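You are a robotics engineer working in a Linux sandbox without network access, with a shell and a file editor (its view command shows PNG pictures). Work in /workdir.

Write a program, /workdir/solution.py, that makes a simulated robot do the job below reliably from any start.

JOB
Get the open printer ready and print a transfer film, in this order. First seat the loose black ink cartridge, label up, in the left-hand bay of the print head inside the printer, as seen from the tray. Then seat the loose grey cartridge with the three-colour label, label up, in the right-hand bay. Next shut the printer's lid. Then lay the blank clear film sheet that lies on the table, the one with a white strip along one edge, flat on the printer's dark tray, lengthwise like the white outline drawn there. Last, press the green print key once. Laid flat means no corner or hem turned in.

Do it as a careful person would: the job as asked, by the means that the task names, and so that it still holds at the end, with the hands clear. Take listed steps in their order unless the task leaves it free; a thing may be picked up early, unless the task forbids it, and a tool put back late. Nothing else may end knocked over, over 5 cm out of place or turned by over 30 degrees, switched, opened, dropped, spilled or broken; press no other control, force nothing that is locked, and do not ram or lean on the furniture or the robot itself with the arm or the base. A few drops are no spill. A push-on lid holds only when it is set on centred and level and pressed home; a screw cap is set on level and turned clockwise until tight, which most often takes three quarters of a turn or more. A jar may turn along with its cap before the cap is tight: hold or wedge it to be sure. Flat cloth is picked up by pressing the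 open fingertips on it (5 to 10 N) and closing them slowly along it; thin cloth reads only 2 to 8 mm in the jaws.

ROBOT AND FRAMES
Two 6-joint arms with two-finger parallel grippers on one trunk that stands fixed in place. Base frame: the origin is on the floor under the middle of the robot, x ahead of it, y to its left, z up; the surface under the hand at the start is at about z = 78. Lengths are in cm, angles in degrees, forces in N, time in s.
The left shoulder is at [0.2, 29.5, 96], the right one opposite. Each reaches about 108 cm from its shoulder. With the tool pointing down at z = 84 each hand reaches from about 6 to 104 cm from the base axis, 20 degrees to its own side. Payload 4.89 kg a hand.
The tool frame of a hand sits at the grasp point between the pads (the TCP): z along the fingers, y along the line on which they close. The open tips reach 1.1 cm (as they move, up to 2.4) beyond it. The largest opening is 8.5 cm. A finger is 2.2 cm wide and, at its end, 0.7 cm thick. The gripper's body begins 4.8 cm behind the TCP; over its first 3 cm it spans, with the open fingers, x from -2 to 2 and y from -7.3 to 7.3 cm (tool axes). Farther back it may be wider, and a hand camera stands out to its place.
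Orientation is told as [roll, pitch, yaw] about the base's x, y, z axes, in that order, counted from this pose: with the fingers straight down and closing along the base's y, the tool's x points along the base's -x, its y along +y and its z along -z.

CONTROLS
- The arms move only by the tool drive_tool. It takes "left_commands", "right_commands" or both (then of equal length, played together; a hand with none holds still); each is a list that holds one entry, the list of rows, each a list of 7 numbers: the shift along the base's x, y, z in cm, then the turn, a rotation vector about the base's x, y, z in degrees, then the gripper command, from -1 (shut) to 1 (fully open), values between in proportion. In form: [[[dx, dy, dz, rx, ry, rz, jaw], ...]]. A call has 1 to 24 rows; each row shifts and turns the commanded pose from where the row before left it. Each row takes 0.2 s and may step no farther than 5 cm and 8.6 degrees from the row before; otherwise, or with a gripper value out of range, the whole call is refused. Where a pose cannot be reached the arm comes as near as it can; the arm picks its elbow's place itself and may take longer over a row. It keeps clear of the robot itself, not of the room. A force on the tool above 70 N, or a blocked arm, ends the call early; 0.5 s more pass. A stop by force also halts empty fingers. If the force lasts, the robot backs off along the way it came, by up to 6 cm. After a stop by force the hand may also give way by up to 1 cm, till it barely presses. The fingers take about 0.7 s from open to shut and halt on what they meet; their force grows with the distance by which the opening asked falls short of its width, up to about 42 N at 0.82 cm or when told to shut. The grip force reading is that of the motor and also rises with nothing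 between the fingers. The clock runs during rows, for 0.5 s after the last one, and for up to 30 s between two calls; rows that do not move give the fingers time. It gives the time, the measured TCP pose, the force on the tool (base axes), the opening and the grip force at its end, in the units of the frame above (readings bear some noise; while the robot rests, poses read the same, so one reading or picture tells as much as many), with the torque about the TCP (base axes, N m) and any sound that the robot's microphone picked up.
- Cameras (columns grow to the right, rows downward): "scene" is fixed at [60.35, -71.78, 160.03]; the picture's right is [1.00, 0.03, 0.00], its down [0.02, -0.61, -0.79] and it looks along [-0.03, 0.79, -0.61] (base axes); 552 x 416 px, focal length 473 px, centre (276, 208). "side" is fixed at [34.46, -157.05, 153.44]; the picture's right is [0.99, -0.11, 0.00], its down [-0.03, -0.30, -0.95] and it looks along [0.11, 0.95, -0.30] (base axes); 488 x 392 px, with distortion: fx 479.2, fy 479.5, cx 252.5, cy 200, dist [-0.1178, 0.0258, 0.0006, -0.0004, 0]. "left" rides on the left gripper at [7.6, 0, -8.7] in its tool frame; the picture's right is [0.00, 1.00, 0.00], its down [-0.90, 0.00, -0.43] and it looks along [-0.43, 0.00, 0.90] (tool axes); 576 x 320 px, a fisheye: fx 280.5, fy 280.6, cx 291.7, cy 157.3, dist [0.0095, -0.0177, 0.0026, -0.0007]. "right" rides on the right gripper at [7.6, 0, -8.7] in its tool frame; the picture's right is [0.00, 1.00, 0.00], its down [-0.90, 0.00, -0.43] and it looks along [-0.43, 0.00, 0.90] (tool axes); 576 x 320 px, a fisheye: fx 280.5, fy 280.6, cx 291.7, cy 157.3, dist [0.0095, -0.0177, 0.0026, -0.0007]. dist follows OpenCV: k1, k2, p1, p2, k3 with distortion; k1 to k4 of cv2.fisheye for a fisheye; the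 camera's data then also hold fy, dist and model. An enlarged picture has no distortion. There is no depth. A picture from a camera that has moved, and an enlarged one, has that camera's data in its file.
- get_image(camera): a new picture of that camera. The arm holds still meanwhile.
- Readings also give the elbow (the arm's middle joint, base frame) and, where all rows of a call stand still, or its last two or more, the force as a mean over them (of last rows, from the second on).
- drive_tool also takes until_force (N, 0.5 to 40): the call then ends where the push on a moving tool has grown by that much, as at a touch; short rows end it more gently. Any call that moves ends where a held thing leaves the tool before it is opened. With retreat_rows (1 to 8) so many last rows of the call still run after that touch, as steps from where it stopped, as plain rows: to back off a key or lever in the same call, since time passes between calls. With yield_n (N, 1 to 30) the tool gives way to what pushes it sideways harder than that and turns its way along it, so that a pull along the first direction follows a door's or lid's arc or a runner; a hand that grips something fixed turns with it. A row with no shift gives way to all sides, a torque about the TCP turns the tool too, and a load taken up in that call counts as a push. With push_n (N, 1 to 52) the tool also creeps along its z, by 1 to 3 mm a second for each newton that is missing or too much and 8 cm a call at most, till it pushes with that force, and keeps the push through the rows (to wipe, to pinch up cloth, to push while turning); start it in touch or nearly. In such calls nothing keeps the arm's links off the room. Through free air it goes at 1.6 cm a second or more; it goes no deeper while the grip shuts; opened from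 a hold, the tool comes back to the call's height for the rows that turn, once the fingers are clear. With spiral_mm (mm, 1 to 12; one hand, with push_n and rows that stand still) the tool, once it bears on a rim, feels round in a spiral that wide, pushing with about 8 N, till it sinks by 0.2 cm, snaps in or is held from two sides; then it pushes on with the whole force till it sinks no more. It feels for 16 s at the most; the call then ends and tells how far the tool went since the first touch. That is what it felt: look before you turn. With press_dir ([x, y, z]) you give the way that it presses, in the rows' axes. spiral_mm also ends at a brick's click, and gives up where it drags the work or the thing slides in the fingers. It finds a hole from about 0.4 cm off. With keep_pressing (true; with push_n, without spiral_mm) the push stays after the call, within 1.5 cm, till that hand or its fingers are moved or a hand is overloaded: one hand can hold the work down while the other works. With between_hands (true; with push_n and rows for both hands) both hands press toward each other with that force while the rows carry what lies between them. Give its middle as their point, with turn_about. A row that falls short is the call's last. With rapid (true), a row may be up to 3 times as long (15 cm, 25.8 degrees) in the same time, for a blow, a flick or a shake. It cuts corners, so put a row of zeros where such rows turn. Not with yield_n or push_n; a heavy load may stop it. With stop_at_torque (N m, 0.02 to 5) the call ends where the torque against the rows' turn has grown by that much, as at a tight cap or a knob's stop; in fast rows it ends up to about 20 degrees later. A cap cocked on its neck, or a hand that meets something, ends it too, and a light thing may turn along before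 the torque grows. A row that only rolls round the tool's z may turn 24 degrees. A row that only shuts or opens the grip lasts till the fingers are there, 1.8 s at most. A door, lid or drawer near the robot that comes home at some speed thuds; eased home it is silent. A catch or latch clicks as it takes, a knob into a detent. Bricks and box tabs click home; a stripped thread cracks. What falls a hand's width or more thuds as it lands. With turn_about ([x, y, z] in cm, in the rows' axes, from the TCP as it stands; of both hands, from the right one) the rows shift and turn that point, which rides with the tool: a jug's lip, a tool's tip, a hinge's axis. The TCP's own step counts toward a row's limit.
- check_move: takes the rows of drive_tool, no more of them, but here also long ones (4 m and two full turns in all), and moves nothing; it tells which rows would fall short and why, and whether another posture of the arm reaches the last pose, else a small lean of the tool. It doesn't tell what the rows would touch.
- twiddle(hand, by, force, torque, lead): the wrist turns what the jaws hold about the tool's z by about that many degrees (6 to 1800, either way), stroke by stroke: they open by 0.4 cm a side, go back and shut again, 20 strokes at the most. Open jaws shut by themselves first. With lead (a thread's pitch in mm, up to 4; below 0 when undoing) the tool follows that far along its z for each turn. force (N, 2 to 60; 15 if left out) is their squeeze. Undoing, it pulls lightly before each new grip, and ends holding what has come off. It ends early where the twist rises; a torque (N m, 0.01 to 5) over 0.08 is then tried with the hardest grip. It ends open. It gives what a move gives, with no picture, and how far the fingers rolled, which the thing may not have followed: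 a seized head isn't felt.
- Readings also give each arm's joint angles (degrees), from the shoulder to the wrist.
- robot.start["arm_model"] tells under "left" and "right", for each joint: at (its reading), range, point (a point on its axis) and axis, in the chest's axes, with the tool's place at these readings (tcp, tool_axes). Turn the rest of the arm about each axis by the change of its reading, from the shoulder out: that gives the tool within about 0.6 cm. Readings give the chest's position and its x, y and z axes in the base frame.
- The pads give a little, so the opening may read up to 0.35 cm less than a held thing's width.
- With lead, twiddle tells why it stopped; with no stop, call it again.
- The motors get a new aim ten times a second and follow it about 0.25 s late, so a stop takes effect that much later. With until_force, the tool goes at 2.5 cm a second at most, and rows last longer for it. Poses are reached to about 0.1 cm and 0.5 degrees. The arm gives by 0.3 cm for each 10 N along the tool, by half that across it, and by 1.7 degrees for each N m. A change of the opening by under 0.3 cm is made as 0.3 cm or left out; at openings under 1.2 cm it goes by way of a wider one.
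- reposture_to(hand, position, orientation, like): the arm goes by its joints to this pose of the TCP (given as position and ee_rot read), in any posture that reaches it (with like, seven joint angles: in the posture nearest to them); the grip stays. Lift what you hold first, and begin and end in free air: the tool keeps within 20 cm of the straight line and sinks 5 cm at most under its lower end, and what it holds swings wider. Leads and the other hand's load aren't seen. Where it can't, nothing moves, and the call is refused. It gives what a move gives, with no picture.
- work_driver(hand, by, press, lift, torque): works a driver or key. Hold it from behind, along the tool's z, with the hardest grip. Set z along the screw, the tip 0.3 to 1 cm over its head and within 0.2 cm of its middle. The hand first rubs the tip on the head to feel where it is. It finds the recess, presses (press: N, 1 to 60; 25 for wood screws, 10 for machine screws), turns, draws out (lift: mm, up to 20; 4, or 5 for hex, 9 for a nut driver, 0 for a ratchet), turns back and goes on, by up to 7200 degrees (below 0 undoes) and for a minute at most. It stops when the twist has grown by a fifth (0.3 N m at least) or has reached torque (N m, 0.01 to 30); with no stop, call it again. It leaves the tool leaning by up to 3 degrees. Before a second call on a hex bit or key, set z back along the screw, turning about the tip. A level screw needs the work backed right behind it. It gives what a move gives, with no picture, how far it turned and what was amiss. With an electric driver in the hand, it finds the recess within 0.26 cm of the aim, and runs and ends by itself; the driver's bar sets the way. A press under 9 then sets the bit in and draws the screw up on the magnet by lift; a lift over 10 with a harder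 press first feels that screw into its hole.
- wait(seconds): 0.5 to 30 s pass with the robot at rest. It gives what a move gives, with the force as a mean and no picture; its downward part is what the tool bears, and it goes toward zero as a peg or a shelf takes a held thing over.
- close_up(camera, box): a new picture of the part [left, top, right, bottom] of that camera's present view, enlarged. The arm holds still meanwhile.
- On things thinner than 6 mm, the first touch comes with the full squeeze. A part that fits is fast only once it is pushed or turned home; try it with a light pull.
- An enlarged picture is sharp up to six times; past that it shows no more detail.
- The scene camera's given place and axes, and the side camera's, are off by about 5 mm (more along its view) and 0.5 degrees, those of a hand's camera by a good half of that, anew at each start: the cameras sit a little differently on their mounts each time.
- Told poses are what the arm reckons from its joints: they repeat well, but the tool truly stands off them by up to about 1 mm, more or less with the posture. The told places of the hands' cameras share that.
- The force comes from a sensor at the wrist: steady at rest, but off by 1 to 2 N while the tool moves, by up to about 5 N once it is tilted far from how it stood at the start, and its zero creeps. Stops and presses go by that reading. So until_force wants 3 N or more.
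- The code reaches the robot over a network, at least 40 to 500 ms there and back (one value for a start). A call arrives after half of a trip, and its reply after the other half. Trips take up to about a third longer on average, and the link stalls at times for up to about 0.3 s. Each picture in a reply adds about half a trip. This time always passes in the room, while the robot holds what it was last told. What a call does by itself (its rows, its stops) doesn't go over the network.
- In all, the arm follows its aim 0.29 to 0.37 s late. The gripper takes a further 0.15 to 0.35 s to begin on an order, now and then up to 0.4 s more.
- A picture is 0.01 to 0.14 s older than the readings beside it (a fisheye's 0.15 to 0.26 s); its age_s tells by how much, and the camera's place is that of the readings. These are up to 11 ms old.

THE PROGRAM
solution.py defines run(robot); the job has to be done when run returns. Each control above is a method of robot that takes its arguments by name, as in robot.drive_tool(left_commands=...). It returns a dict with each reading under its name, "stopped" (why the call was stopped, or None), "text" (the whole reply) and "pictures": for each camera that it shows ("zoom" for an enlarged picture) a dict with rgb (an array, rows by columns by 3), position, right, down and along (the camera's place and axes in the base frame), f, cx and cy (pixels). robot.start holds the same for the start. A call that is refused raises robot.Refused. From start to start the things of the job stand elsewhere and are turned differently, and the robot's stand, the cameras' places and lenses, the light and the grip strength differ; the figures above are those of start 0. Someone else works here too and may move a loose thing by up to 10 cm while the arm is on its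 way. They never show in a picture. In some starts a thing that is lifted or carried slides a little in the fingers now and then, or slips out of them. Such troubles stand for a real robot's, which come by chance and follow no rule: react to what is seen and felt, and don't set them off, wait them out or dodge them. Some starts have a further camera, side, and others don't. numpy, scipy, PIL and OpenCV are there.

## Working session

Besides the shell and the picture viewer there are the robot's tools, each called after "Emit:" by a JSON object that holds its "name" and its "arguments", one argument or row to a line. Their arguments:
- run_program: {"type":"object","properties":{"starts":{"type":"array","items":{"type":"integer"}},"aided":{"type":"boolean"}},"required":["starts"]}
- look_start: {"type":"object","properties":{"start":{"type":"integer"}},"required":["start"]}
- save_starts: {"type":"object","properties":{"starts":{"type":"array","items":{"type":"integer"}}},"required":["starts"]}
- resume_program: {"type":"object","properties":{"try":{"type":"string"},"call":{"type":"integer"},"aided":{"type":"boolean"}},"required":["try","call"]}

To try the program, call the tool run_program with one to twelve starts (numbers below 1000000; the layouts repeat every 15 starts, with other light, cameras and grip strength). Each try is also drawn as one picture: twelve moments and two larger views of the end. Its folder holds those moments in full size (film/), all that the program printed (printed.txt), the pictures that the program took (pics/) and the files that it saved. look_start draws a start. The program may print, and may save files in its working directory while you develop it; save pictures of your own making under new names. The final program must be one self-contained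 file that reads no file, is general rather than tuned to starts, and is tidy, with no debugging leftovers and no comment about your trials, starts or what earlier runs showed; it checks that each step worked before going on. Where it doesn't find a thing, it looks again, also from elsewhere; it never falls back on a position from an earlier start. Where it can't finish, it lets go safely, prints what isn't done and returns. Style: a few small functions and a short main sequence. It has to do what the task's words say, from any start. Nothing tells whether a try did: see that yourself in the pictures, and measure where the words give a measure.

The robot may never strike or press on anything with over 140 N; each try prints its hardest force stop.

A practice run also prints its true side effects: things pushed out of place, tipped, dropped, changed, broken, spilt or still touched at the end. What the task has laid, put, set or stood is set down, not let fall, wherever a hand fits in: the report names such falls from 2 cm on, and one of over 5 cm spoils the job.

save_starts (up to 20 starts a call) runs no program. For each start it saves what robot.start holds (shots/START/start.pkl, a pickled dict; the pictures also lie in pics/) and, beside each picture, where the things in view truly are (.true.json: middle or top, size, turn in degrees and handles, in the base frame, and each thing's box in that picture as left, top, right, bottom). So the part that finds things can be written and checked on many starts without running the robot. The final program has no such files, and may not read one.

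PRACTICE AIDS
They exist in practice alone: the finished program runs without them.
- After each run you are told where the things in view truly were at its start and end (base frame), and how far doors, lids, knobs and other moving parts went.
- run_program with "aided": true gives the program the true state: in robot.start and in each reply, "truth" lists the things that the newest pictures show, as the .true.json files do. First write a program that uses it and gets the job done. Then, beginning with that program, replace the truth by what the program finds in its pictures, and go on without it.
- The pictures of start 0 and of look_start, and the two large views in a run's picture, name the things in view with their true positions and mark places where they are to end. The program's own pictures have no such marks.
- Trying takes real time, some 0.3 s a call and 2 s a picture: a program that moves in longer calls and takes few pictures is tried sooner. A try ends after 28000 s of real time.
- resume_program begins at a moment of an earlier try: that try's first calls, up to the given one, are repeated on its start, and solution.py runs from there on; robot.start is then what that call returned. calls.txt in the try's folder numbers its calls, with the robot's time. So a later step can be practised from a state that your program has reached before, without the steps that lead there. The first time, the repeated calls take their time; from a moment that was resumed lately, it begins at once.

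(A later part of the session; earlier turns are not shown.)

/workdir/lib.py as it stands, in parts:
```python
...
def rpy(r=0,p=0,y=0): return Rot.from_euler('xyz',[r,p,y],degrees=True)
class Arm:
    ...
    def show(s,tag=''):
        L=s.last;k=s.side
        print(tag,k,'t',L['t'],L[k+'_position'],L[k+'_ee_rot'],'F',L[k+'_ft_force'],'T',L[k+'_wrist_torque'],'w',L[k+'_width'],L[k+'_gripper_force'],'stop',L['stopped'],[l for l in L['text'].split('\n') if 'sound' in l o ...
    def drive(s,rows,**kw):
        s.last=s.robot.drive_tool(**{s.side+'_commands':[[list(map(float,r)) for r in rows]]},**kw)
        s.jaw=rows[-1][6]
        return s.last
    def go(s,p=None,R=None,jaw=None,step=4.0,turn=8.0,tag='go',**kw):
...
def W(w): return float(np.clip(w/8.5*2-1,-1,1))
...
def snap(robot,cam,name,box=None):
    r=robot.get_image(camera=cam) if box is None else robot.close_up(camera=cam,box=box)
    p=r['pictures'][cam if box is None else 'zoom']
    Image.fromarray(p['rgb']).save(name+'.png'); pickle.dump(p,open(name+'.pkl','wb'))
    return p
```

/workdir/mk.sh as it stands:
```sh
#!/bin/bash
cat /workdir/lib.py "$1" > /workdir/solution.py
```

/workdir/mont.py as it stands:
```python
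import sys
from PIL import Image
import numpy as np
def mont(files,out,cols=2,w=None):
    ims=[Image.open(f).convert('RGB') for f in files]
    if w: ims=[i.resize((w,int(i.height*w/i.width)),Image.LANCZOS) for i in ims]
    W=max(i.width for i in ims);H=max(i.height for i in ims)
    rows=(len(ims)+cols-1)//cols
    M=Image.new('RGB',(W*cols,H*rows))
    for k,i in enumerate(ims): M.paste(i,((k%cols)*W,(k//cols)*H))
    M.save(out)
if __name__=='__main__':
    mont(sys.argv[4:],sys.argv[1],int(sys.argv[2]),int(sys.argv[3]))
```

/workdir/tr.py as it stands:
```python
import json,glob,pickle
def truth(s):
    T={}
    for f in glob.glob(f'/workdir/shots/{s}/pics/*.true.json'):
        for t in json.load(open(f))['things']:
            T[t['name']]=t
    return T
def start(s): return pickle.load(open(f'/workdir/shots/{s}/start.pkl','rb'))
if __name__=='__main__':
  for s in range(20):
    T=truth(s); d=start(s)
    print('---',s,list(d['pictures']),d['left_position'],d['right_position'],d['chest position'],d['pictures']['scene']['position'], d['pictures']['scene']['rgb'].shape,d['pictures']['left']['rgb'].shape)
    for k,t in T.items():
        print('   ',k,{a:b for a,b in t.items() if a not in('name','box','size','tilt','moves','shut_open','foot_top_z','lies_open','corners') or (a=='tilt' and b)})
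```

Emit:
{"name": "run_program", "arguments": {
  "starts": [0],
  "aided": true
}}

```text
start 0: the program ran to its end; ended at 28 s after 18 calls; force stops 0; side effects: blank film is still touched; picture: runs/003_start0/film.png
truly, at the start (base frame, cm): black ink cartridge middle [42.1, 19.0, 80.9], turned -81.0 degrees; black cartridge bay top [84.8, 13.0, 84.0], turned -90.0 degrees; colour ink cartridge middle [29.2, 29.9, 80.9], turned -144.0 degrees; colour cartridge bay top [84.8, 6.0, 84.0], turned -90.0 degrees; printer lid middle [96.0, -1.0, 101.8], turned to 105.0 degrees (shut 0.0, open 105.0); blank film middle [30.0, -1.0, 78.0], its own corners [[40.5, -15.9, 78.0], [19.5, -15.9, 78.0], [19.5, 13.8, 78.0], [40.5, 13.8, 78.0]], 100% lying open; printer tray top [63.5, -1.0, 81.5], turned -90.0 degrees; print key middle [57.0, -18.3, 83.1], slid to -0.0 (shut 0.0, open 0.2)
truly, at the end (base frame, cm): black ink cartridge middle [42.1, 19.0, 80.9], turned -81.0 degrees; black cartridge bay top [84.8, 13.0, 84.0], turned -90.0 degrees; colour ink cartridge middle [29.2, 29.9, 80.9], turned -144.0 degrees; colour cartridge bay top [84.8, 6.0, 84.0], turned -90.0 degrees; printer lid middle [96.0, -1.0, 101.8], turned to 105.0 degrees (shut 0.0, open 105.0); blank film middle [29.7, 5.9, 99.9], its own corners [[40.0, -4.9, 104.1], [22.0, -6.5, 102.3], [18.6, 16.0, 90.8], [39.3, 18.5, 92.6]], 73% lying open; printer tray top [63.5, -1.0, 81.5], turned -90.0 degrees; print key middle [57.0, -18.3, 83.1], slid to -0.0 (shut 0.0, open 0.2); power key middle [50.0, -18.3, 83.1], slid to -0.0 (shut 0.0, open 0.2); printer tray middle [63.5, -1.0, 81.1], slid to 0.0 (shut 0.0, open 34.8)
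truly, parts that move: printer lid turns from 0 (shut) to 105 (open) degrees: 105 at the start, 105 to 105 on the way, 105 at the end; print key slides from 0 (shut) to 2 (open) mm: -0 at the start, -0 to -0 on the way, -0 at the end; power key slides from 0 (shut) to 2 (open) mm: -0 at the start, -0 to -0 on the way, -0 at the end; printer tray slides from 0 (shut) to 348 (open) mm: 0 at the start, 0 to 0 on the way, 0 at the end; clean key slides from 0 (shut) to 2 (open) mm: -0 at the start, -0 to -0 on the way, -0 at the end; dryer switch turns from -11 (shut) to 11 (open) degrees: -11 at the start, -11 to -11 on the way, -11 at the end
e tool got []
 right t 8.0 [30.0, -9.04, 80.13] [0.0, 0.0, -0.1] F [-1.5, -0.5, 8.2] T [-0.11, 0.04, 0.0] w 5.07 1.6 stop None []
 right t 15.3 [30.07, -9.04, 80.46] [0.0, -0.1, 0.0] F [-7.5, -4.1, 32.8] T [-0.27, 0.21, 0.01] w 0.15 24.1 stop None []
t: 15.3
left_position: [36.58, 13.01, 129.3]
left_ee_rot: [0.0, -0.1, 0.0]
left_ft_force: [0.1, -0.3, 0.5]
left_mean force: [-0.12, -0.2, 0.31]
left_wrist_torque: [0.04, 0.01, 0.0]
left_width: 8.52
left_gripper_force: 0.0
left_joint angles: [24.9, -8.3, 0.0, 75.1, 66.9, 90.0, 24.9]
left_elbow: [0.21, 43.88, 138.08]
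right_position: [30.07, -9.04, 80.46]
right_ee_rot: [0.0, -0.1, 0.0]
right_ft_force: [-7.5, -4.1, 32.8]
right_mean force: [-0.81, -0.35, 7.92]
right_wrist_torque: [-0.27, 0.21, 0.01]
right_width: 0.15
right_gripper_force: 24.1
right_joint angles: [34.8, 10.3, 0.0, 137.4, 147.8, 90.1, 34.8]
right_elbow: [11.89, -37.12, 137.82]
right joints allow a turn about the tool's z of: [140.0, -210.0]
chest position: [-0.0, -0.02, 95.99]
chest axes: [[1.0, 0.0, 0.0002], [0.0, 1.0, 0.0], [-0.0002, 0.0, 1.0]]
   FILM {'centre': [30.0, -2.2, 78.4], 'corners': [[40.0, -15.0, 78.1], [40.4, 12.0, 78.0], [19.4, 12.0, 78.0], [21.9, -16.8, 78.3]], 'top_z': 81.7, 'own_corners': [[40.0, -15.0, 78.1], [21.9, -16.8, 78.3], [19.4, 12.0, 78.0], [40.4, 12.0, 78.0]], 'lies_open': 0.9}
go right t 18.2 [30.0, -9.07, 85.22] [0.0, -0.1, -0.1] F [0.0, 0.4, -0.5] T [-0.07, 0.0, -0.02] w 0.15 24.6 stop None []
   FILM {'centre': [29.6, -2.9, 80.3], 'corners': [[39.9, -14.9, 81.8], [39.1, 11.5, 78.1], [18.1, 10.0, 78.0], [22.1, -16.5, 80.3]], 'top_z': 85.6, 'own_corners': [[39.9, -14.9, 81.8], [22.1, -16.5, 80.3], [18.1, 10.0, 78.0], [39.1, 11.5, 78.1]], 'lies_open': 0.86}
go right t 22.4 [29.96, -4.02, 95.17] [-0.1, -0.1, 0.0] F [0.1, 0.4, -0.9] T [-0.06, 0.0, -0.02] w 0.15 24.0 stop None []
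   FILM {'centre': [29.7, 1.0, 87.9], 'corners': [[40.0, -9.7, 92.2], [39.3, 13.6, 80.6], [18.6, 11.1, 78.8], [21.9, -11.4, 90.4]], 'top_z': 95.5, 'own_corners': [[40.0, -9.7, 92.2], [21.9, -11.4, 90.4], [18.6, 11.1, 78.8], [39.3, 13.6, 80.6]], 'lies_open': 0.73}
go right t 26.8 [29.95, 0.87, 107.08] [-0.1, -0.1, 0.0] F [-0.1, -0.1, -0.4] T [0.0, -0.01, -0.02] w 0.15 24.1 stop None []
   FILM {'centre': [29.7, 5.9, 99.8], 'corners': [[40.0, -4.9, 104.1], [39.3, 18.4, 92.6], [18.6, 16.0, 90.8], [21.9, -6.5, 102.3]], 'top_z': 107.5, 'own_corners': [[40.0, -4.9, 104.1], [21.9, -6.5, 102.3], [18.6, 16.0, 90.8], [39.3, 18.4, 92.6]], 'lies_open': 0.73}
```

```bash
cd /workdir/runs/003_start0; head -5 printed.txt; python3 ../../mont.py ../../v/m1.png 3 560 c0.png c1.png c2.png c4.png d1.png d2.png d3.png d4.png d5.png
```

```text
go right t 3.2 [29.99, -8.94, 84.04] [-0.1, 0.1, -0.1] F [0.1, 0.5, -0.2] T [-0.06, 0.01, 0.01] w 5.04 0.1 stop None []
go right t 4.3 [30.04, -9.02, 80.78] [0.0, 0.1, -0.1] F [0.1, 1.0, 0.0] T [-0.13, 0.02, 0.01] w 5.04 0.2 stop None []
go right t 6.0 [29.99, -9.06, 80.15] [0.0, 0.1, -0.1] F [0.3, 0.4, -0.1] T [-0.06, 0.02, 0.01] w 5.04 0.0 stop stopped in row 4 (right hand): the force on the tool changed by as much as was asked; the commanded pose now lies on the row's line, as far along as the tool got []
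 right t 8.0 [30.0, -9.04, 80.13] [0.0, 0.0, -0.1] F [-1.5, -0.5, 8.2] T [-0.11, 0.04, 0.0] w 5.07 1.6 stop None []
 right t 15.3 [30.07, -9.04, 80.46] [0.0, -0.1, 0.0] F [-7.5, -4.1, 32.8] T [-0.27, 0.21, 0.01] w 0.15 24.1 stop None []
```

View /workdir/v/m1.png

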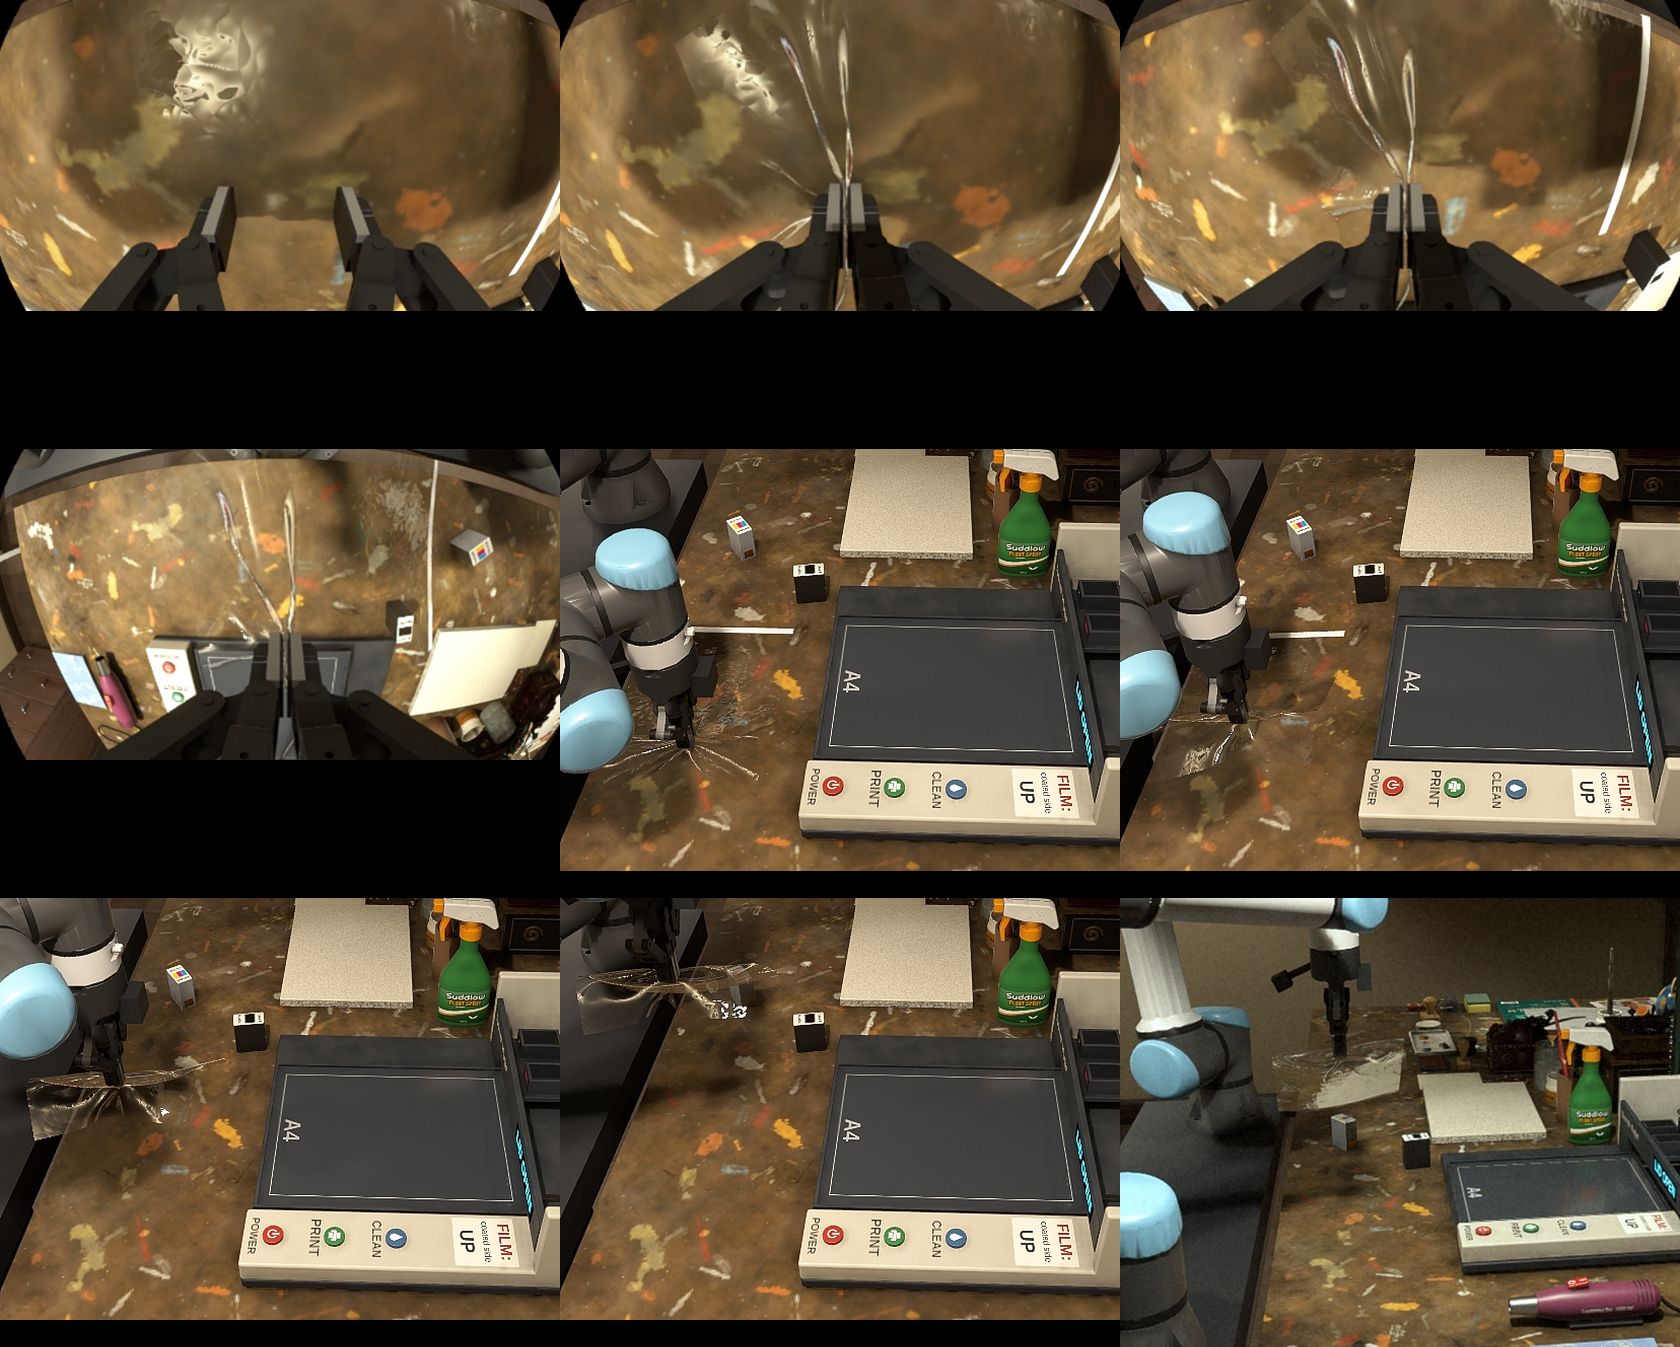

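```bash
cd /workdir; cat >> lib.py <<'E'
def things(r):
    t=r.get('truth',[])
    return {x['name']:x for x in (t if isinstance(t,list) else t.get('things',[]))}
def film(r):
    t=things(r).get('blank film')
    if t: print('   FILM',{k:t[k] for k in ('centre','own_corners','top_z','lies_open')})
def look(robot,name,box=[60,180,400,416],cam='scene'):
    r=robot.close_up(camera=cam,box=box); Image.fromarray(r['pictures']['zoom']['rgb']).save(name+'.png'); film(r); return r
E
cat > e3.py <<'E'
def run(robot):
    T=things(robot.start); f=np.array(T['blank film']['centre']); tr=f+[33.5,0,3.5]
    along = robot.start['left_position'][0]<37
    y0=0 if along else 90
    print('yaw0',y0)
    R=Arm(robot,'right'); L=Arm(robot,'left')
    L.go([35,40,125],rpy())
    w0=4.0
    R.go(f+[0,0,8],rpy(0,0,y0),jaw=W(w0))
    R.go(f+[0,0,2.8],rpy(0,0,y0))
    R.go(f+[0,0,0],until_force=4,step=0.3)
    R.drive([[0,0,0,0,0,0,W(w0)]]*2,push_n=6); R.show()
    R.drive([[0,0,0,0,0,0,W(w)] for w in np.linspace(w0,0,12)]+[[0,0,0,0,0,0,-1]]*1,push_n=6); R.show()
    look(robot,'d1')
    R.go(R.pos+[0,0,16],step=1.5)
    look(robot,'d2')
    R.go(tr+[0,0,14],rpy(0,0,y0-90),step=2,turn=5)
    look(robot,'d3')
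    R.go(tr+[0,0,3.2],step=1)
    look(robot,'d4')
    R.go(tr+[0,0,0],until_force=3,step=0.3)
    R.drive([[0,0,0,0,0,0,W(w)] for w in np.linspace(0,w0,8)]+[[0,0,0,0,0,0,W(w0)]]*2); R.show()
    look(robot,'d5')
    R.go(R.pos+[0,0,5],step=1)
    R.go(tr+[-5,0,30],rpy(),jaw=1)
    look(robot,'d6')
    snap(robot,'right','c6')
E
./mk.sh e3.py
```

```text
(no output)
```

Emit:
{"name": "run_program", "arguments": {
  "starts": [0,1],
  "aided": true
}}

```text
start 0: the program ran to its end; ended at 43 s after 20 calls; force stops 0; side effects: none; picture: runs/004_start0/film.png
truly, at the start (base frame, cm): black ink cartridge middle [42.1, 19.0, 80.9], turned -81.0 degrees; black cartridge bay top [84.8, 13.0, 84.0], turned -90.0 degrees; colour ink cartridge middle [29.2, 29.9, 80.9], turned -144.0 degrees; colour cartridge bay top [84.8, 6.0, 84.0], turned -90.0 degrees; printer lid middle [96.0, -1.0, 101.8], turned to 105.0 degrees (shut 0.0, open 105.0); blank film middle [30.0, -1.0, 78.0], its own corners [[40.5, -15.9, 78.0], [19.5, -15.9, 78.0], [19.5, 13.8, 78.0], [40.5, 13.8, 78.0]], 100% lying open; printer tray top [63.5, -1.0, 81.5], turned -90.0 degrees; print key middle [57.0, -18.3, 83.1], slid to -0.0 (shut 0.0, open 0.2)
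truly, at the end (base frame, cm): black ink cartridge middle [42.1, 19.0, 80.9], turned -81.0 degrees; black cartridge bay top [84.8, 13.0, 84.0], turned -90.0 degrees; colour ink cartridge middle [29.2, 29.9, 80.9], turned -144.0 degrees; colour cartridge bay top [84.8, 6.0, 84.0], turned -90.0 degrees; printer lid middle [96.0, -1.0, 101.8], turned to 105.0 degrees (shut 0.0, open 105.0); blank film middle [63.4, -1.1, 82.8], its own corners [[49.1, -11.8, 83.0], [48.6, 8.6, 84.2], [77.3, 9.9, 84.0], [78.6, -10.4, 83.3]], 95% lying open; printer tray top [63.5, -1.0, 81.5], turned -90.0 degrees; print key middle [57.0, -18.3, 83.1], slid to -0.0 (shut 0.0, open 0.2); printer tray middle [63.5, -1.0, 81.1], slid to 0.0 (shut 0.0, open 34.8); clean key middle [64.0, -18.3, 83.1], slid to -0.0 (shut 0.0, open 0.2); power key middle [50.0, -18.3, 83.1], slid to -0.0 (shut 0.0, open 0.2); plant spray bottle trigger middle [71.4, 27.0, 96.0], turned to -0.0 degrees (shut 0.0, open 20.0); print head middle [86.8, 9.5, 84.7], slid to 0.0 (shut 0.0, open 21.0); plant spray bottle middle [74.5, 27.0, 89.2], turned 0.0 degrees; dryer switch middle [60.5, -35.5, 83.6], turned to -11.0 degrees (shut -11.0, open 11.0)
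truly, parts that move: printer lid turns from 0 (shut) to 105 (open) degrees: 105 at the start, 105 to 105 on the way, 105 at the end; print key slides from 0 (shut) to 2 (open) mm: -0 at the start, -0 to -0 on the way, -0 at the end; power key slides from 0 (shut) to 2 (open) mm: -0 at the start, -0 to -0 on the way, -0 at the end; printer tray slides from 0 (shut) to 348 (open) mm: 0 at the start, 0 to 0 on the way, 0 at the end; clean key slides from 0 (shut) to 2 (open) mm: -0 at the start, -0 to -0 on the way, -0 at the end; print head slides from 0 (shut) to 210 (open) mm: 0 at the start, 0 to 0 on the way, 0 at the end; plant spray bottle trigger turns from 0 (shut) to 20 (open) degrees: -0 at the start, -0 to -0 on the way, -0 at the end; dryer switch turns from -11 (shut) to 11 (open) degrees: -11 at the start, -11 to -11 on the way, -11 at the end
 [0.0, 0.2, 0.9] T [-0.05, 0.01, -0.02] w 3.99 0.2 stop stopped in row 4 (right hand): the force on the tool changed by as much as was asked; the commanded pose now lies on the row's line, as far along as the tool got []
 right t 9.8 [30.0, -0.93, 80.31] [0.2, -0.3, 0.3] F [-1.6, -0.7, 10.8] T [-0.23, 0.05, -0.05] w 4.05 1.8 stop None []
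 right t 18.4 [30.0, -0.96, 80.48] [0.3, -0.4, 0.2] F [0.3, 0.4, 2.0] T [-0.06, 0.03, -0.02] w 0.15 14.1 stop None []
   FILM {'centre': [30.1, -0.9, 78.4], 'own_corners': [[40.7, -14.5, 78.4], [19.7, -14.6, 78.0], [19.4, 12.6, 78.0], [40.4, 12.7, 78.0]], 'top_z': 82.0, 'lies_open': 0.91}
go right t 21.9 [29.92, -1.02, 96.32] [0.3, -0.4, 0.2] F [0.0, 0.4, -0.6] T [-0.07, 0.01, -0.03] w 0.15 13.3 stop None []
   FILM {'centre': [30.0, -0.4, 89.5], 'own_corners': [[40.4, -10.4, 84.0], [20.2, -9.0, 82.3], [19.4, 10.9, 87.5], [40.0, 9.3, 84.5]], 'top_z': 95.3, 'lies_open': 0.62}
go right t 27.1 [63.58, -1.04, 95.54] [-0.3, 0.1, -89.9] F [-0.1, 0.4, -0.1] T [-0.08, -0.02, 0.02] w 0.15 13.6 stop None []
   FILM {'centre': [63.5, -1.0, 87.8], 'own_corners': [[57.1, -12.0, 81.5], [54.5, 8.7, 82.4], [69.3, 10.1, 81.5], [72.6, -10.5, 82.2]], 'top_z': 94.5, 'lies_open': 0.5}
go right t 30.7 [63.48, -1.02, 84.73] [-0.2, 0.1, -89.9] F [0.4, -0.3, 1.4] T [0.01, 0.06, 0.03] w 0.15 13.3 stop None []
   FILM {'centre': [63.4, -1.1, 82.4], 'own_corners': [[50.3, -12.0, 81.5], [49.6, 8.8, 83.3], [76.3, 10.1, 81.7], [77.4, -10.9, 81.8]], 'top_z': 86.9, 'lies_open': 0.91}
go right t 33.0 [63.46, -1.01, 84.01] [-0.2, 0.1, -89.9] F [0.0, 0.6, 2.2] T [-0.09, 0.01, 0.02] w 0.15 13.5 stop stopped in row 5 (right hand): the force on the tool changed by as much as was asked; the commanded pose now lies on the row's line, as far along as the tool got []
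 right t 36.1 [63.5, -1.02, 83.98] [-0.3, 0.1, -89.9] F [-0.1, 0.3, -0.3] T [-0.05, -0.02, -0.01] w 4.05 0.0 stop None []
   FILM {'centre': [63.4, -1.1, 82.8], 'own_corners': [[49.1, -11.8, 83.0], [48.6, 8.6, 84.2], [77.3, 9.9, 84.0], [78.6, -10.4, 83.4]], 'top_z': 87.1, 'lies_open': 0.95}
go right t 38.5 [63.54, -1.02, 88.99] [-0.2, 0.1, -89.9] F [-0.4, 0.4, -0.3] T [-0.07, -0.06, -0.03] w 4.05 0.0 stop None []
go right t 41.8 [58.45, -0.98, 111.53] [0.1, 0.1, -0.2] F [-0.4, 0.8, -0.7] T [-0.11, -0.06, -0.01] w 8.52 0.0 stop None []
   FILM {'centre': [63.4, -1.1, 82.8], 'own_corners': [[49.1, -11.8, 83.0], [48.6, 8.6, 84.2], [77.3, 9.9, 84.0], [78.6, -10.4, 83.3]], 'top_z': 87.1, 'lies_open': 0.95}

start 1: the program ran to its end; ended at 44 s after 20 calls; force stops 0; side effects: none; picture: runs/004_start1/film.png
truly, at the start (base frame, cm): black ink cartridge middle [39.4, 27.3, 80.9], turned -1.0 degrees; black cartridge bay top [84.8, 13.0, 84.0], turned -90.0 degrees; colour ink cartridge middle [30.7, 26.3, 80.9], turned -120.0 degrees; colour cartridge bay top [84.8, 6.0, 84.0], turned -90.0 degrees; printer lid middle [96.0, -1.0, 101.8], turned to 105.0 degrees (shut 0.0, open 105.0); blank film middle [30.0, -1.0, 78.0], its own corners [[40.5, -15.9, 78.0], [19.5, -15.9, 78.0], [19.5, 13.8, 78.0], [40.5, 13.8, 78.0]], 100% lying open; printer tray top [63.5, -1.0, 81.5], turned -90.0 degrees; print key middle [57.0, -18.3, 83.1], slid to -0.0 (shut 0.0, open 0.2); plant spray bottle trigger middle [71.4, 27.0, 96.0], turned to -0.0 degrees (shut 0.0, open 20.0); power key middle [50.0, -18.3, 83.1], slid to -0.0 (shut 0.0, open 0.2); clean key middle [64.0, -18.3, 83.1], slid to -0.0 (shut 0.0, open 0.2)
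truly, at the end (base frame, cm): black ink cartridge middle [39.4, 27.3, 80.9], turned -1.0 degrees; black cartridge bay top [84.8, 13.0, 84.0], turned -90.0 degrees; colour ink cartridge middle [30.7, 26.3, 80.9], turned -120.0 degrees; colour cartridge bay top [84.8, 6.0, 84.0], turned -90.0 degrees; printer lid middle [96.0, -1.0, 101.8], turned to 105.0 degrees (shut 0.0, open 105.0); blank film middle [63.1, -0.9, 85.0], its own corners [[50.0, -11.2, 87.0], [49.9, 9.4, 86.1], [75.5, 9.4, 89.6], [74.9, -10.9, 90.6]], 81% lying open; printer tray top [63.5, -1.0, 81.5], turned -90.0 degrees; print key middle [57.0, -18.3, 83.1], slid to -0.0 (shut 0.0, open 0.2); printer tray middle [63.5, -1.0, 81.1], slid to 0.0 (shut 0.0, open 34.8); clean key middle [64.0, -18.3, 83.1], slid to -0.0 (shut 0.0, open 0.2); power key middle [50.0, -18.3, 83.1], slid to -0.0 (shut 0.0, open 0.2); plant spray bottle trigger middle [71.4, 27.0, 96.0], turned to -0.0 degrees (shut 0.0, open 20.0); print head middle [86.8, 9.5, 84.7], slid to 0.0 (shut 0.0, open 21.0); plant spray bottle middle [74.5, 27.0, 89.2], turned 0.0 degrees; dryer switch middle [60.5, -35.5, 83.6], turned to -11.0 degrees (shut -11.0, open 11.0)
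truly, parts that move: printer lid turns from 0 (shut) to 105 (open) degrees: 105 at the start, 105 to 105 on the way, 105 at the end; print key slides from 0 (shut) to 2 (open) mm: -0 at the start, -0 to -0 on the way, -0 at the end; plant spray bottle trigger turns from 0 (shut) to 20 (open) degrees: -0 at the start, -0 to -0 on the way, -0 at the end; power key slides from 0 (shut) to 2 (open) mm: -0 at the start, -0 to -0 on the way, -0 at the end; clean key slides from 0 (shut) to 2 (open) mm: -0 at the start, -0 to -0 on the way, -0 at the end; printer tray slides from 0 (shut) to 348 (open) mm: 0 at the start, 0 to 0 on the way, 0 at the end; print head slides from 0 (shut) to 210 (open) mm: 0 at the start, 0 to 0 on the way, 0 at the end; dryer switch turns from -11 (shut) to 11 (open) degrees: -11 at the start, -11 to -11 on the way, -11 at the end
1, -0.1, 90.0] F [-0.4, 0.0, -0.3] T [-0.01, -0.05, 0.01] w 4.05 0.1 stop stopped in row 4 (right hand): the force on the tool changed by as much as was asked; the commanded pose now lies on the row's line, as far along as the tool got []
 right t 9.9 [30.1, -1.05, 80.32] [0.1, -0.1, 90.0] F [-1.6, -1.9, 8.7] T [-0.03, 0.03, 0.02] w 4.08 1.0 stop None []
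 right t 18.7 [30.12, -0.95, 80.5] [0.0, -0.3, 90.0] F [-0.6, -0.2, 3.7] T [0.02, -0.11, 0.01] w 0.15 19.7 stop None []
   FILM {'centre': [30.2, -0.8, 79.0], 'own_corners': [[40.3, -15.0, 78.5], [19.5, -14.5, 78.9], [20.3, 13.5, 78.3], [40.4, 13.1, 78.3]], 'top_z': 82.1, 'lies_open': 0.89}
go right t 22.6 [30.09, -1.05, 96.16] [0.0, -0.3, 90.0] F [-0.4, 0.2, -0.8] T [-0.02, -0.04, 0.01] w 0.15 20.1 stop None []
   FILM {'centre': [30.0, -0.9, 91.9], 'own_corners': [[38.6, -15.4, 89.0], [20.7, -14.8, 89.4], [21.5, 13.5, 89.4], [39.0, 13.4, 89.7]], 'top_z': 95.5, 'lies_open': 0.79}
go right t 28.1 [63.51, -1.03, 95.58] [0.1, 0.1, -0.1] F [-0.5, 0.2, -0.4] T [-0.02, -0.1, 0.01] w 0.15 19.8 stop None []
   FILM {'centre': [63.6, -0.6, 91.6], 'own_corners': [[48.8, -9.5, 90.0], [50.4, 7.8, 86.6], [77.8, 8.7, 95.3], [77.7, -8.1, 86.2]], 'top_z': 95.6, 'lies_open': 0.75}
go right t 31.9 [63.52, -1.02, 84.72] [0.1, 0.0, -0.2] F [0.0, 0.7, 1.2] T [-0.11, 0.0, 0.03] w 0.15 19.9 stop None []
   FILM {'centre': [63.6, -0.9, 82.8], 'own_corners': [[48.7, -9.9, 82.2], [51.1, 10.6, 82.3], [78.2, 8.4, 82.8], [76.8, -12.0, 82.3]], 'top_z': 85.3, 'lies_open': 0.9}
go right t 34.5 [63.55, -1.0, 84.05] [0.1, -0.1, -0.2] F [-0.2, 0.5, 1.7] T [-0.05, -0.01, 0.02] w 0.15 19.9 stop stopped in row 5 (right hand): the force on the tool changed by as much as was asked; the commanded pose now lies on the row's line, as far along as the tool got []
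 right t 37.9 [63.51, -1.02, 84.05] [0.1, 0.1, -0.1] F [-0.3, 0.6, 0.0] T [-0.09, -0.04, 0.01] w 3.96 0.0 stop None []
   FILM {'centre': [63.1, -0.9, 85.0], 'own_corners': [[50.0, -11.2, 87.0], [49.9, 9.4, 86.1], [75.5, 9.4, 89.6], [74.9, -10.9, 90.6]], 'top_z': 91.7, 'lies_open': 0.81}
go right t 40.5 [63.5, -1.04, 89.04] [0.1, 0.1, -0.1] F [-0.8, 0.8, -0.4] T [-0.1, -0.11, 0.01] w 3.96 0.0 stop None []
go right t 42.7 [58.54, -0.97, 111.5] [0.1, 0.2, -0.2] F [0.2, 0.0, 0.0] T [-0.02, 0.03, 0.01] w 8.52 0.1 stop None []
   FILM {'centre': [63.1, -0.9, 85.0], 'own_corners': [[50.0, -11.2, 87.0], [49.9, 9.4, 86.1], [75.5, 9.4, 89.6], [74.9, -10.9, 90.6]], 'top_z': 91.7, 'lies_open': 0.81}
```

```bash
cd /workdir/runs/; python3 ../mont.py ../v/m1.png 3 560 004_start0/{d1,d2,d4,d5,d6,c6}.png 004_start1/{d1,d2,d4,d5,d6,c6}.png; head -8 004_start0/printed.txt
```

```text
yaw0 0
go left t 2.2 [34.97, 40.02, 124.98] [-0.2, -0.1, 0.0] F [-0.4, -0.4, 0.4] T [0.06, -0.06, 0.0] w 8.52 0.0 stop None []
go right t 5.6 [30.01, -0.95, 85.98] [-0.2, 0.2, -0.1] F [0.2, 0.6, -0.8] T [-0.08, 0.01, 0.0] w 3.99 0.1 stop None []
go right t 6.9 [30.0, -1.08, 80.88] [0.3, -0.2, 0.4] F [-0.2, 0.6, 0.1] T [-0.08, -0.02, 0.0] w 3.99 0.0 stop None []
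go right t 8.4 [30.0, -0.95, 80.33] [0.3, -0.2, 0.4] F [0.0, 0.2, 0.9] T [-0.05, 0.01, -0.02] w 3.99 0.2 stop stopped in row 4 (right hand): the force on the tool changed by as much as was asked; the commanded pose now lies on the row's line, as far along as the tool got []
 right t 9.8 [30.0, -0.93, 80.31] [0.2, -0.3, 0.3] F [-1.6, -0.7, 10.8] T [-0.23, 0.05, -0.05] w 4.05 1.8 stop None []
 right t 18.4 [30.0, -0.96, 80.48] [0.3, -0.4, 0.2] F [0.3, 0.4, 2.0] T [-0.06, 0.03, -0.02] w 0.15 14.1 stop None []
   FILM {'centre': [30.1, -0.9, 78.4], 'own_corners': [[40.7, -14.5, 78.4], [19.7, -14.6, 78.0], [19.4, 12.6, 78.0], [40.4, 12.7, 78.0]], 'top_z': 82.0, 'lies_open': 0.91}
```

View /workdir/v/m1.png

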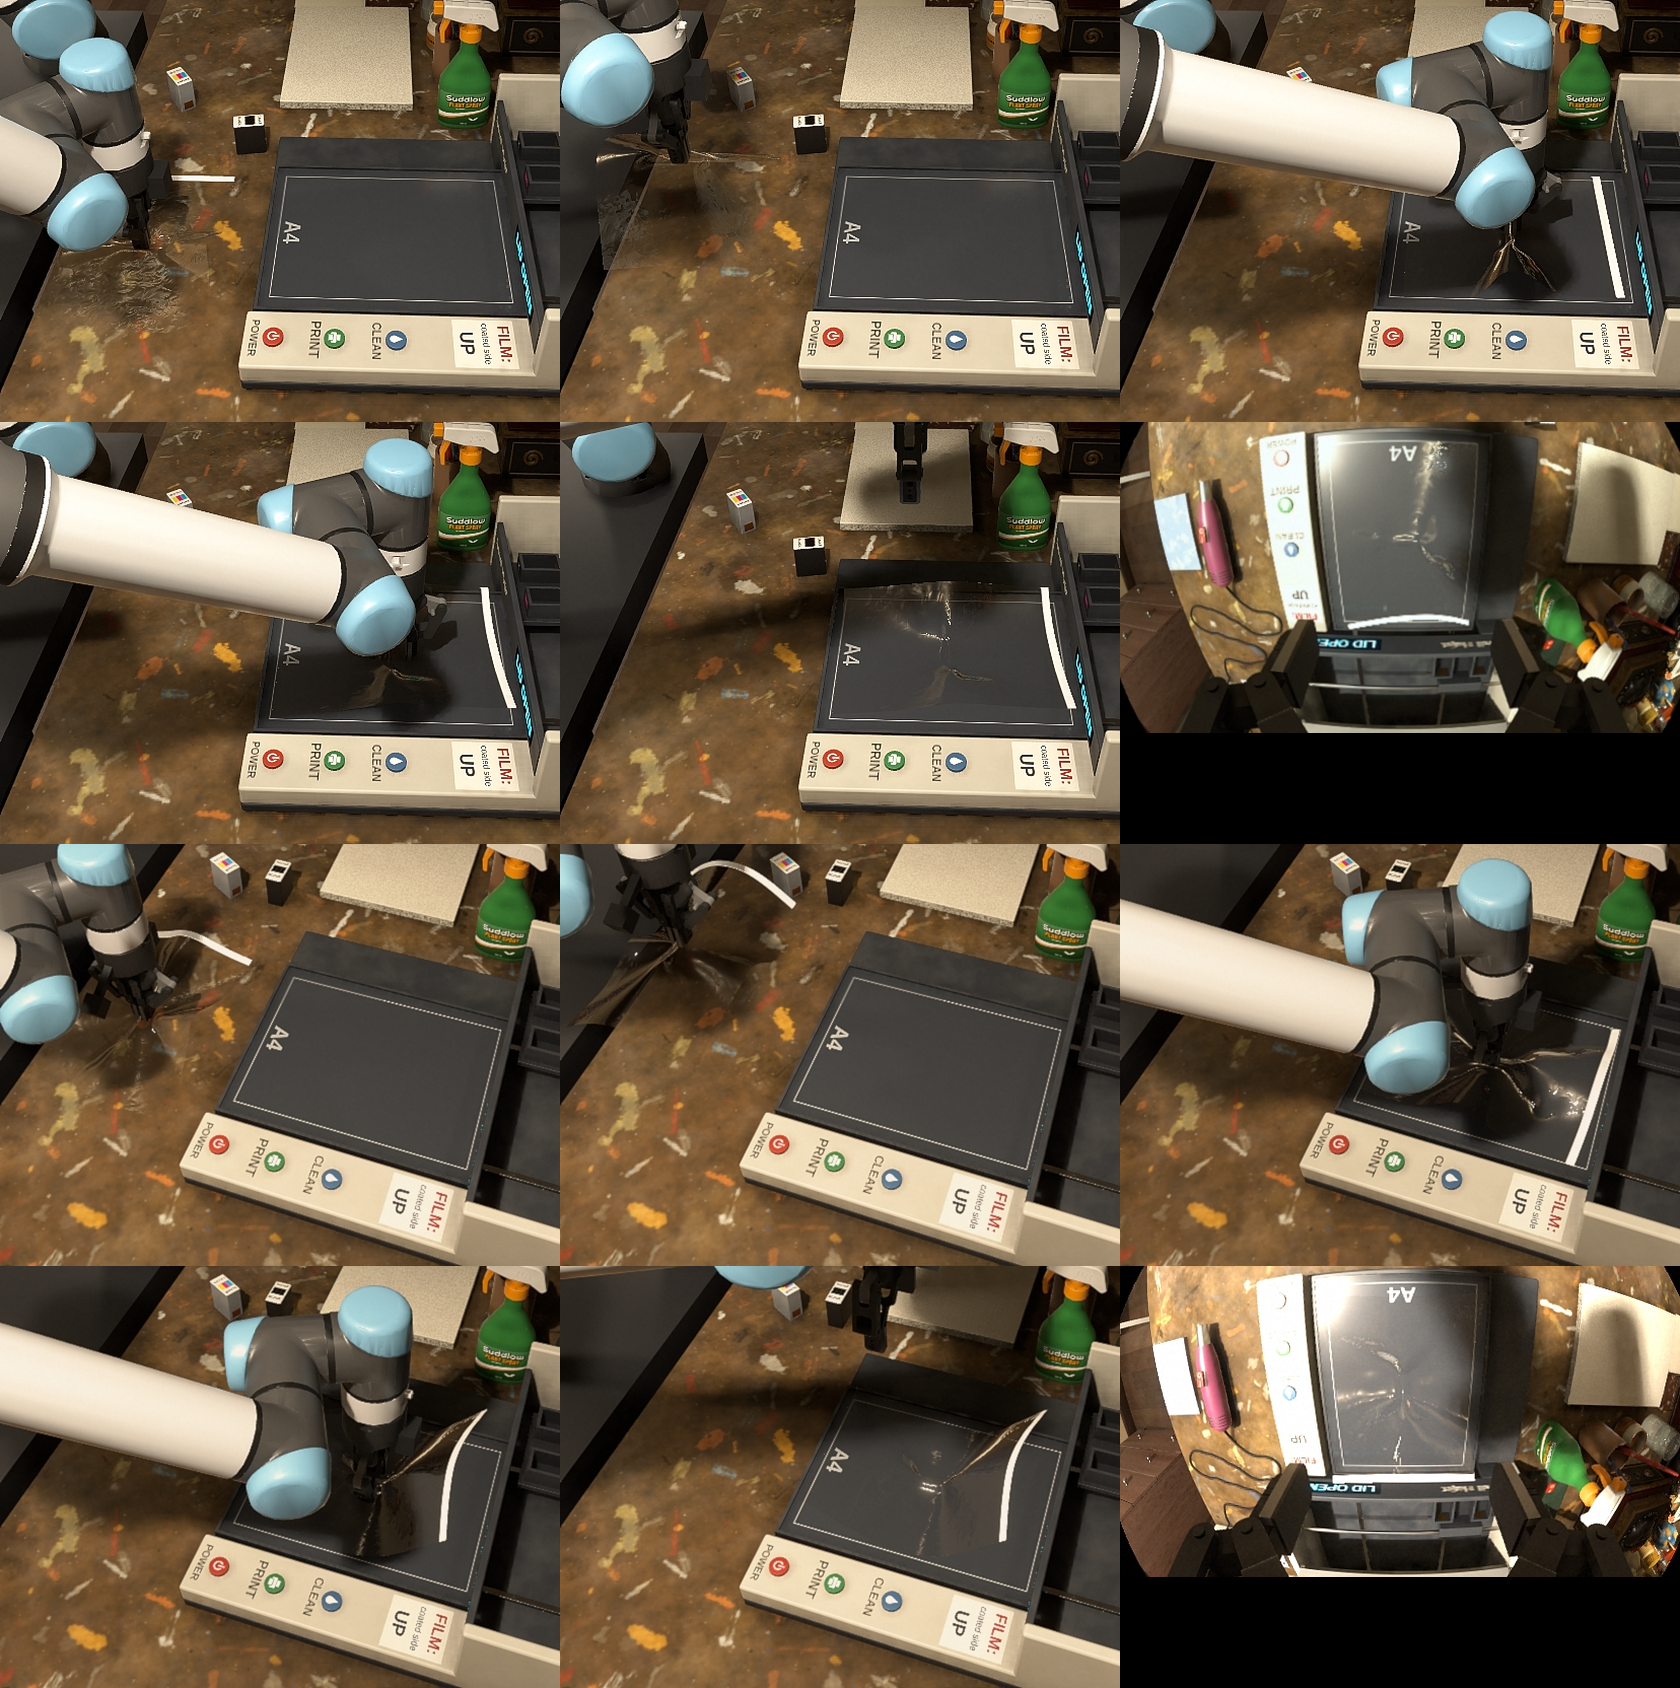

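```bash
cd /workdir; cat >> lib.py <<'E'
def project(p,P):
    d=np.asarray(P,float)-p['position']
    x,y,z=d@p['right'],d@p['down'],d@p['along']
    if p.get('model')=='fisheye':
        r=np.hypot(x,y); th=np.arctan2(r,z); k=p['dist']
        s=th*(1+k[0]*th**2+k[1]*th**4+k[2]*th**6+k[3]*th**8)/np.maximum(r,1e-9)
        a,b=x*s,y*s
    else:
        a,b=x/z,y/z
        if p.get('model')=='radial':
            k1,k2,p1,p2,k3=p['dist']; r2=a*a+b*b; g=1+k1*r2+k2*r2**2+k3*r2**3
            a,b=a*g+2*p1*a*b+p2*(r2+2*a*a),b*g+p1*(r2+2*b*b)+2*p2*a*b
    return np.stack([p['cx']+p['f']*a,p['cy']+p.get('fy',p['f'])*b],-1)
def ray(p,uv):
    K=np.array([[p['f'],0,p['cx']],[0,p.get('fy',p['f']),p['cy']],[0,0,1]]); u=np.array(uv,float).reshape(-1,1,2)
    if p.get('model')=='fisheye': n=cv2.fisheye.undistortPoints(u,K,np.array(p['dist']))
    else: n=cv2.undistortPoints(u,K,np.array(p.get('dist',np.zeros(5))))
    n=n.reshape(-1,2); d=n[:,:1]*p['right']+n[:,1:]*p['down']+p['along']
    return d/np.linalg.norm(d,axis=1,keepdims=True)
def onplane(p,uv,z):
    d=ray(p,uv); return p['position']+d*((z-p['position'][2])/d[:,2:])
def tri(*obs):
    A=np.zeros((3,3));b=np.zeros(3)
    for p,uv in obs:
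        d=ray(p,uv)[0]; M=np.eye(3)-np.outer(d,d); A+=M; b+=M@p['position']
    return np.linalg.solve(A,b)
def ortho(p,z,x0,x1,y0,y1,res=0.1,grid=0):
    xs=np.arange(x1,x0,-res); ys=np.arange(y1,y0,-res)
    X,Y=np.meshgrid(xs,ys,indexing='ij')
    uv=project(p,np.stack([X,Y,np.full_like(X,z)],-1)).astype(np.float32)
    im=cv2.remap(p['rgb'],uv[...,0],uv[...,1],cv2.INTER_CUBIC)
    if grid:
        for x in np.arange(np.ceil(x0/grid)*grid,x1,grid):
            r=int(round((x1-x)/res)); cv2.line(im,(0,r),(im.shape[1],r),(0,255,0),1); cv2.putText(im,'%g'%x,(2,r-2),0,0.4,(255,255,0))
        for y in np.arange(np.ceil(y0/grid)*grid,y1,grid):
            c=int(round((y1-y)/res)); cv2.line(im,(c,0),(c,im.shape[0]),(0,255,0),1); cv2.putText(im,'%g'%y,(c+2,12),0,0.4,(255,255,0))
    return im
E
python3 -c "
from lib import *
from tr import *
ld=lambda n: pickle.load(open('runs/002_start0/'+n+'.pkl','rb'))
a=ortho(ld('b1'),78,0,60,-75,50,0.1,10)
b=ortho(ld('s3'),78,0,60,-75,50,0.1,10)
c=ortho(start(0)['pictures']['right'],78,10,80,-75,50,0.1,10)
Image.fromarray(np.vstack([a,b,c])).save('v/m1.png')
"
```

```text
(no output)
```

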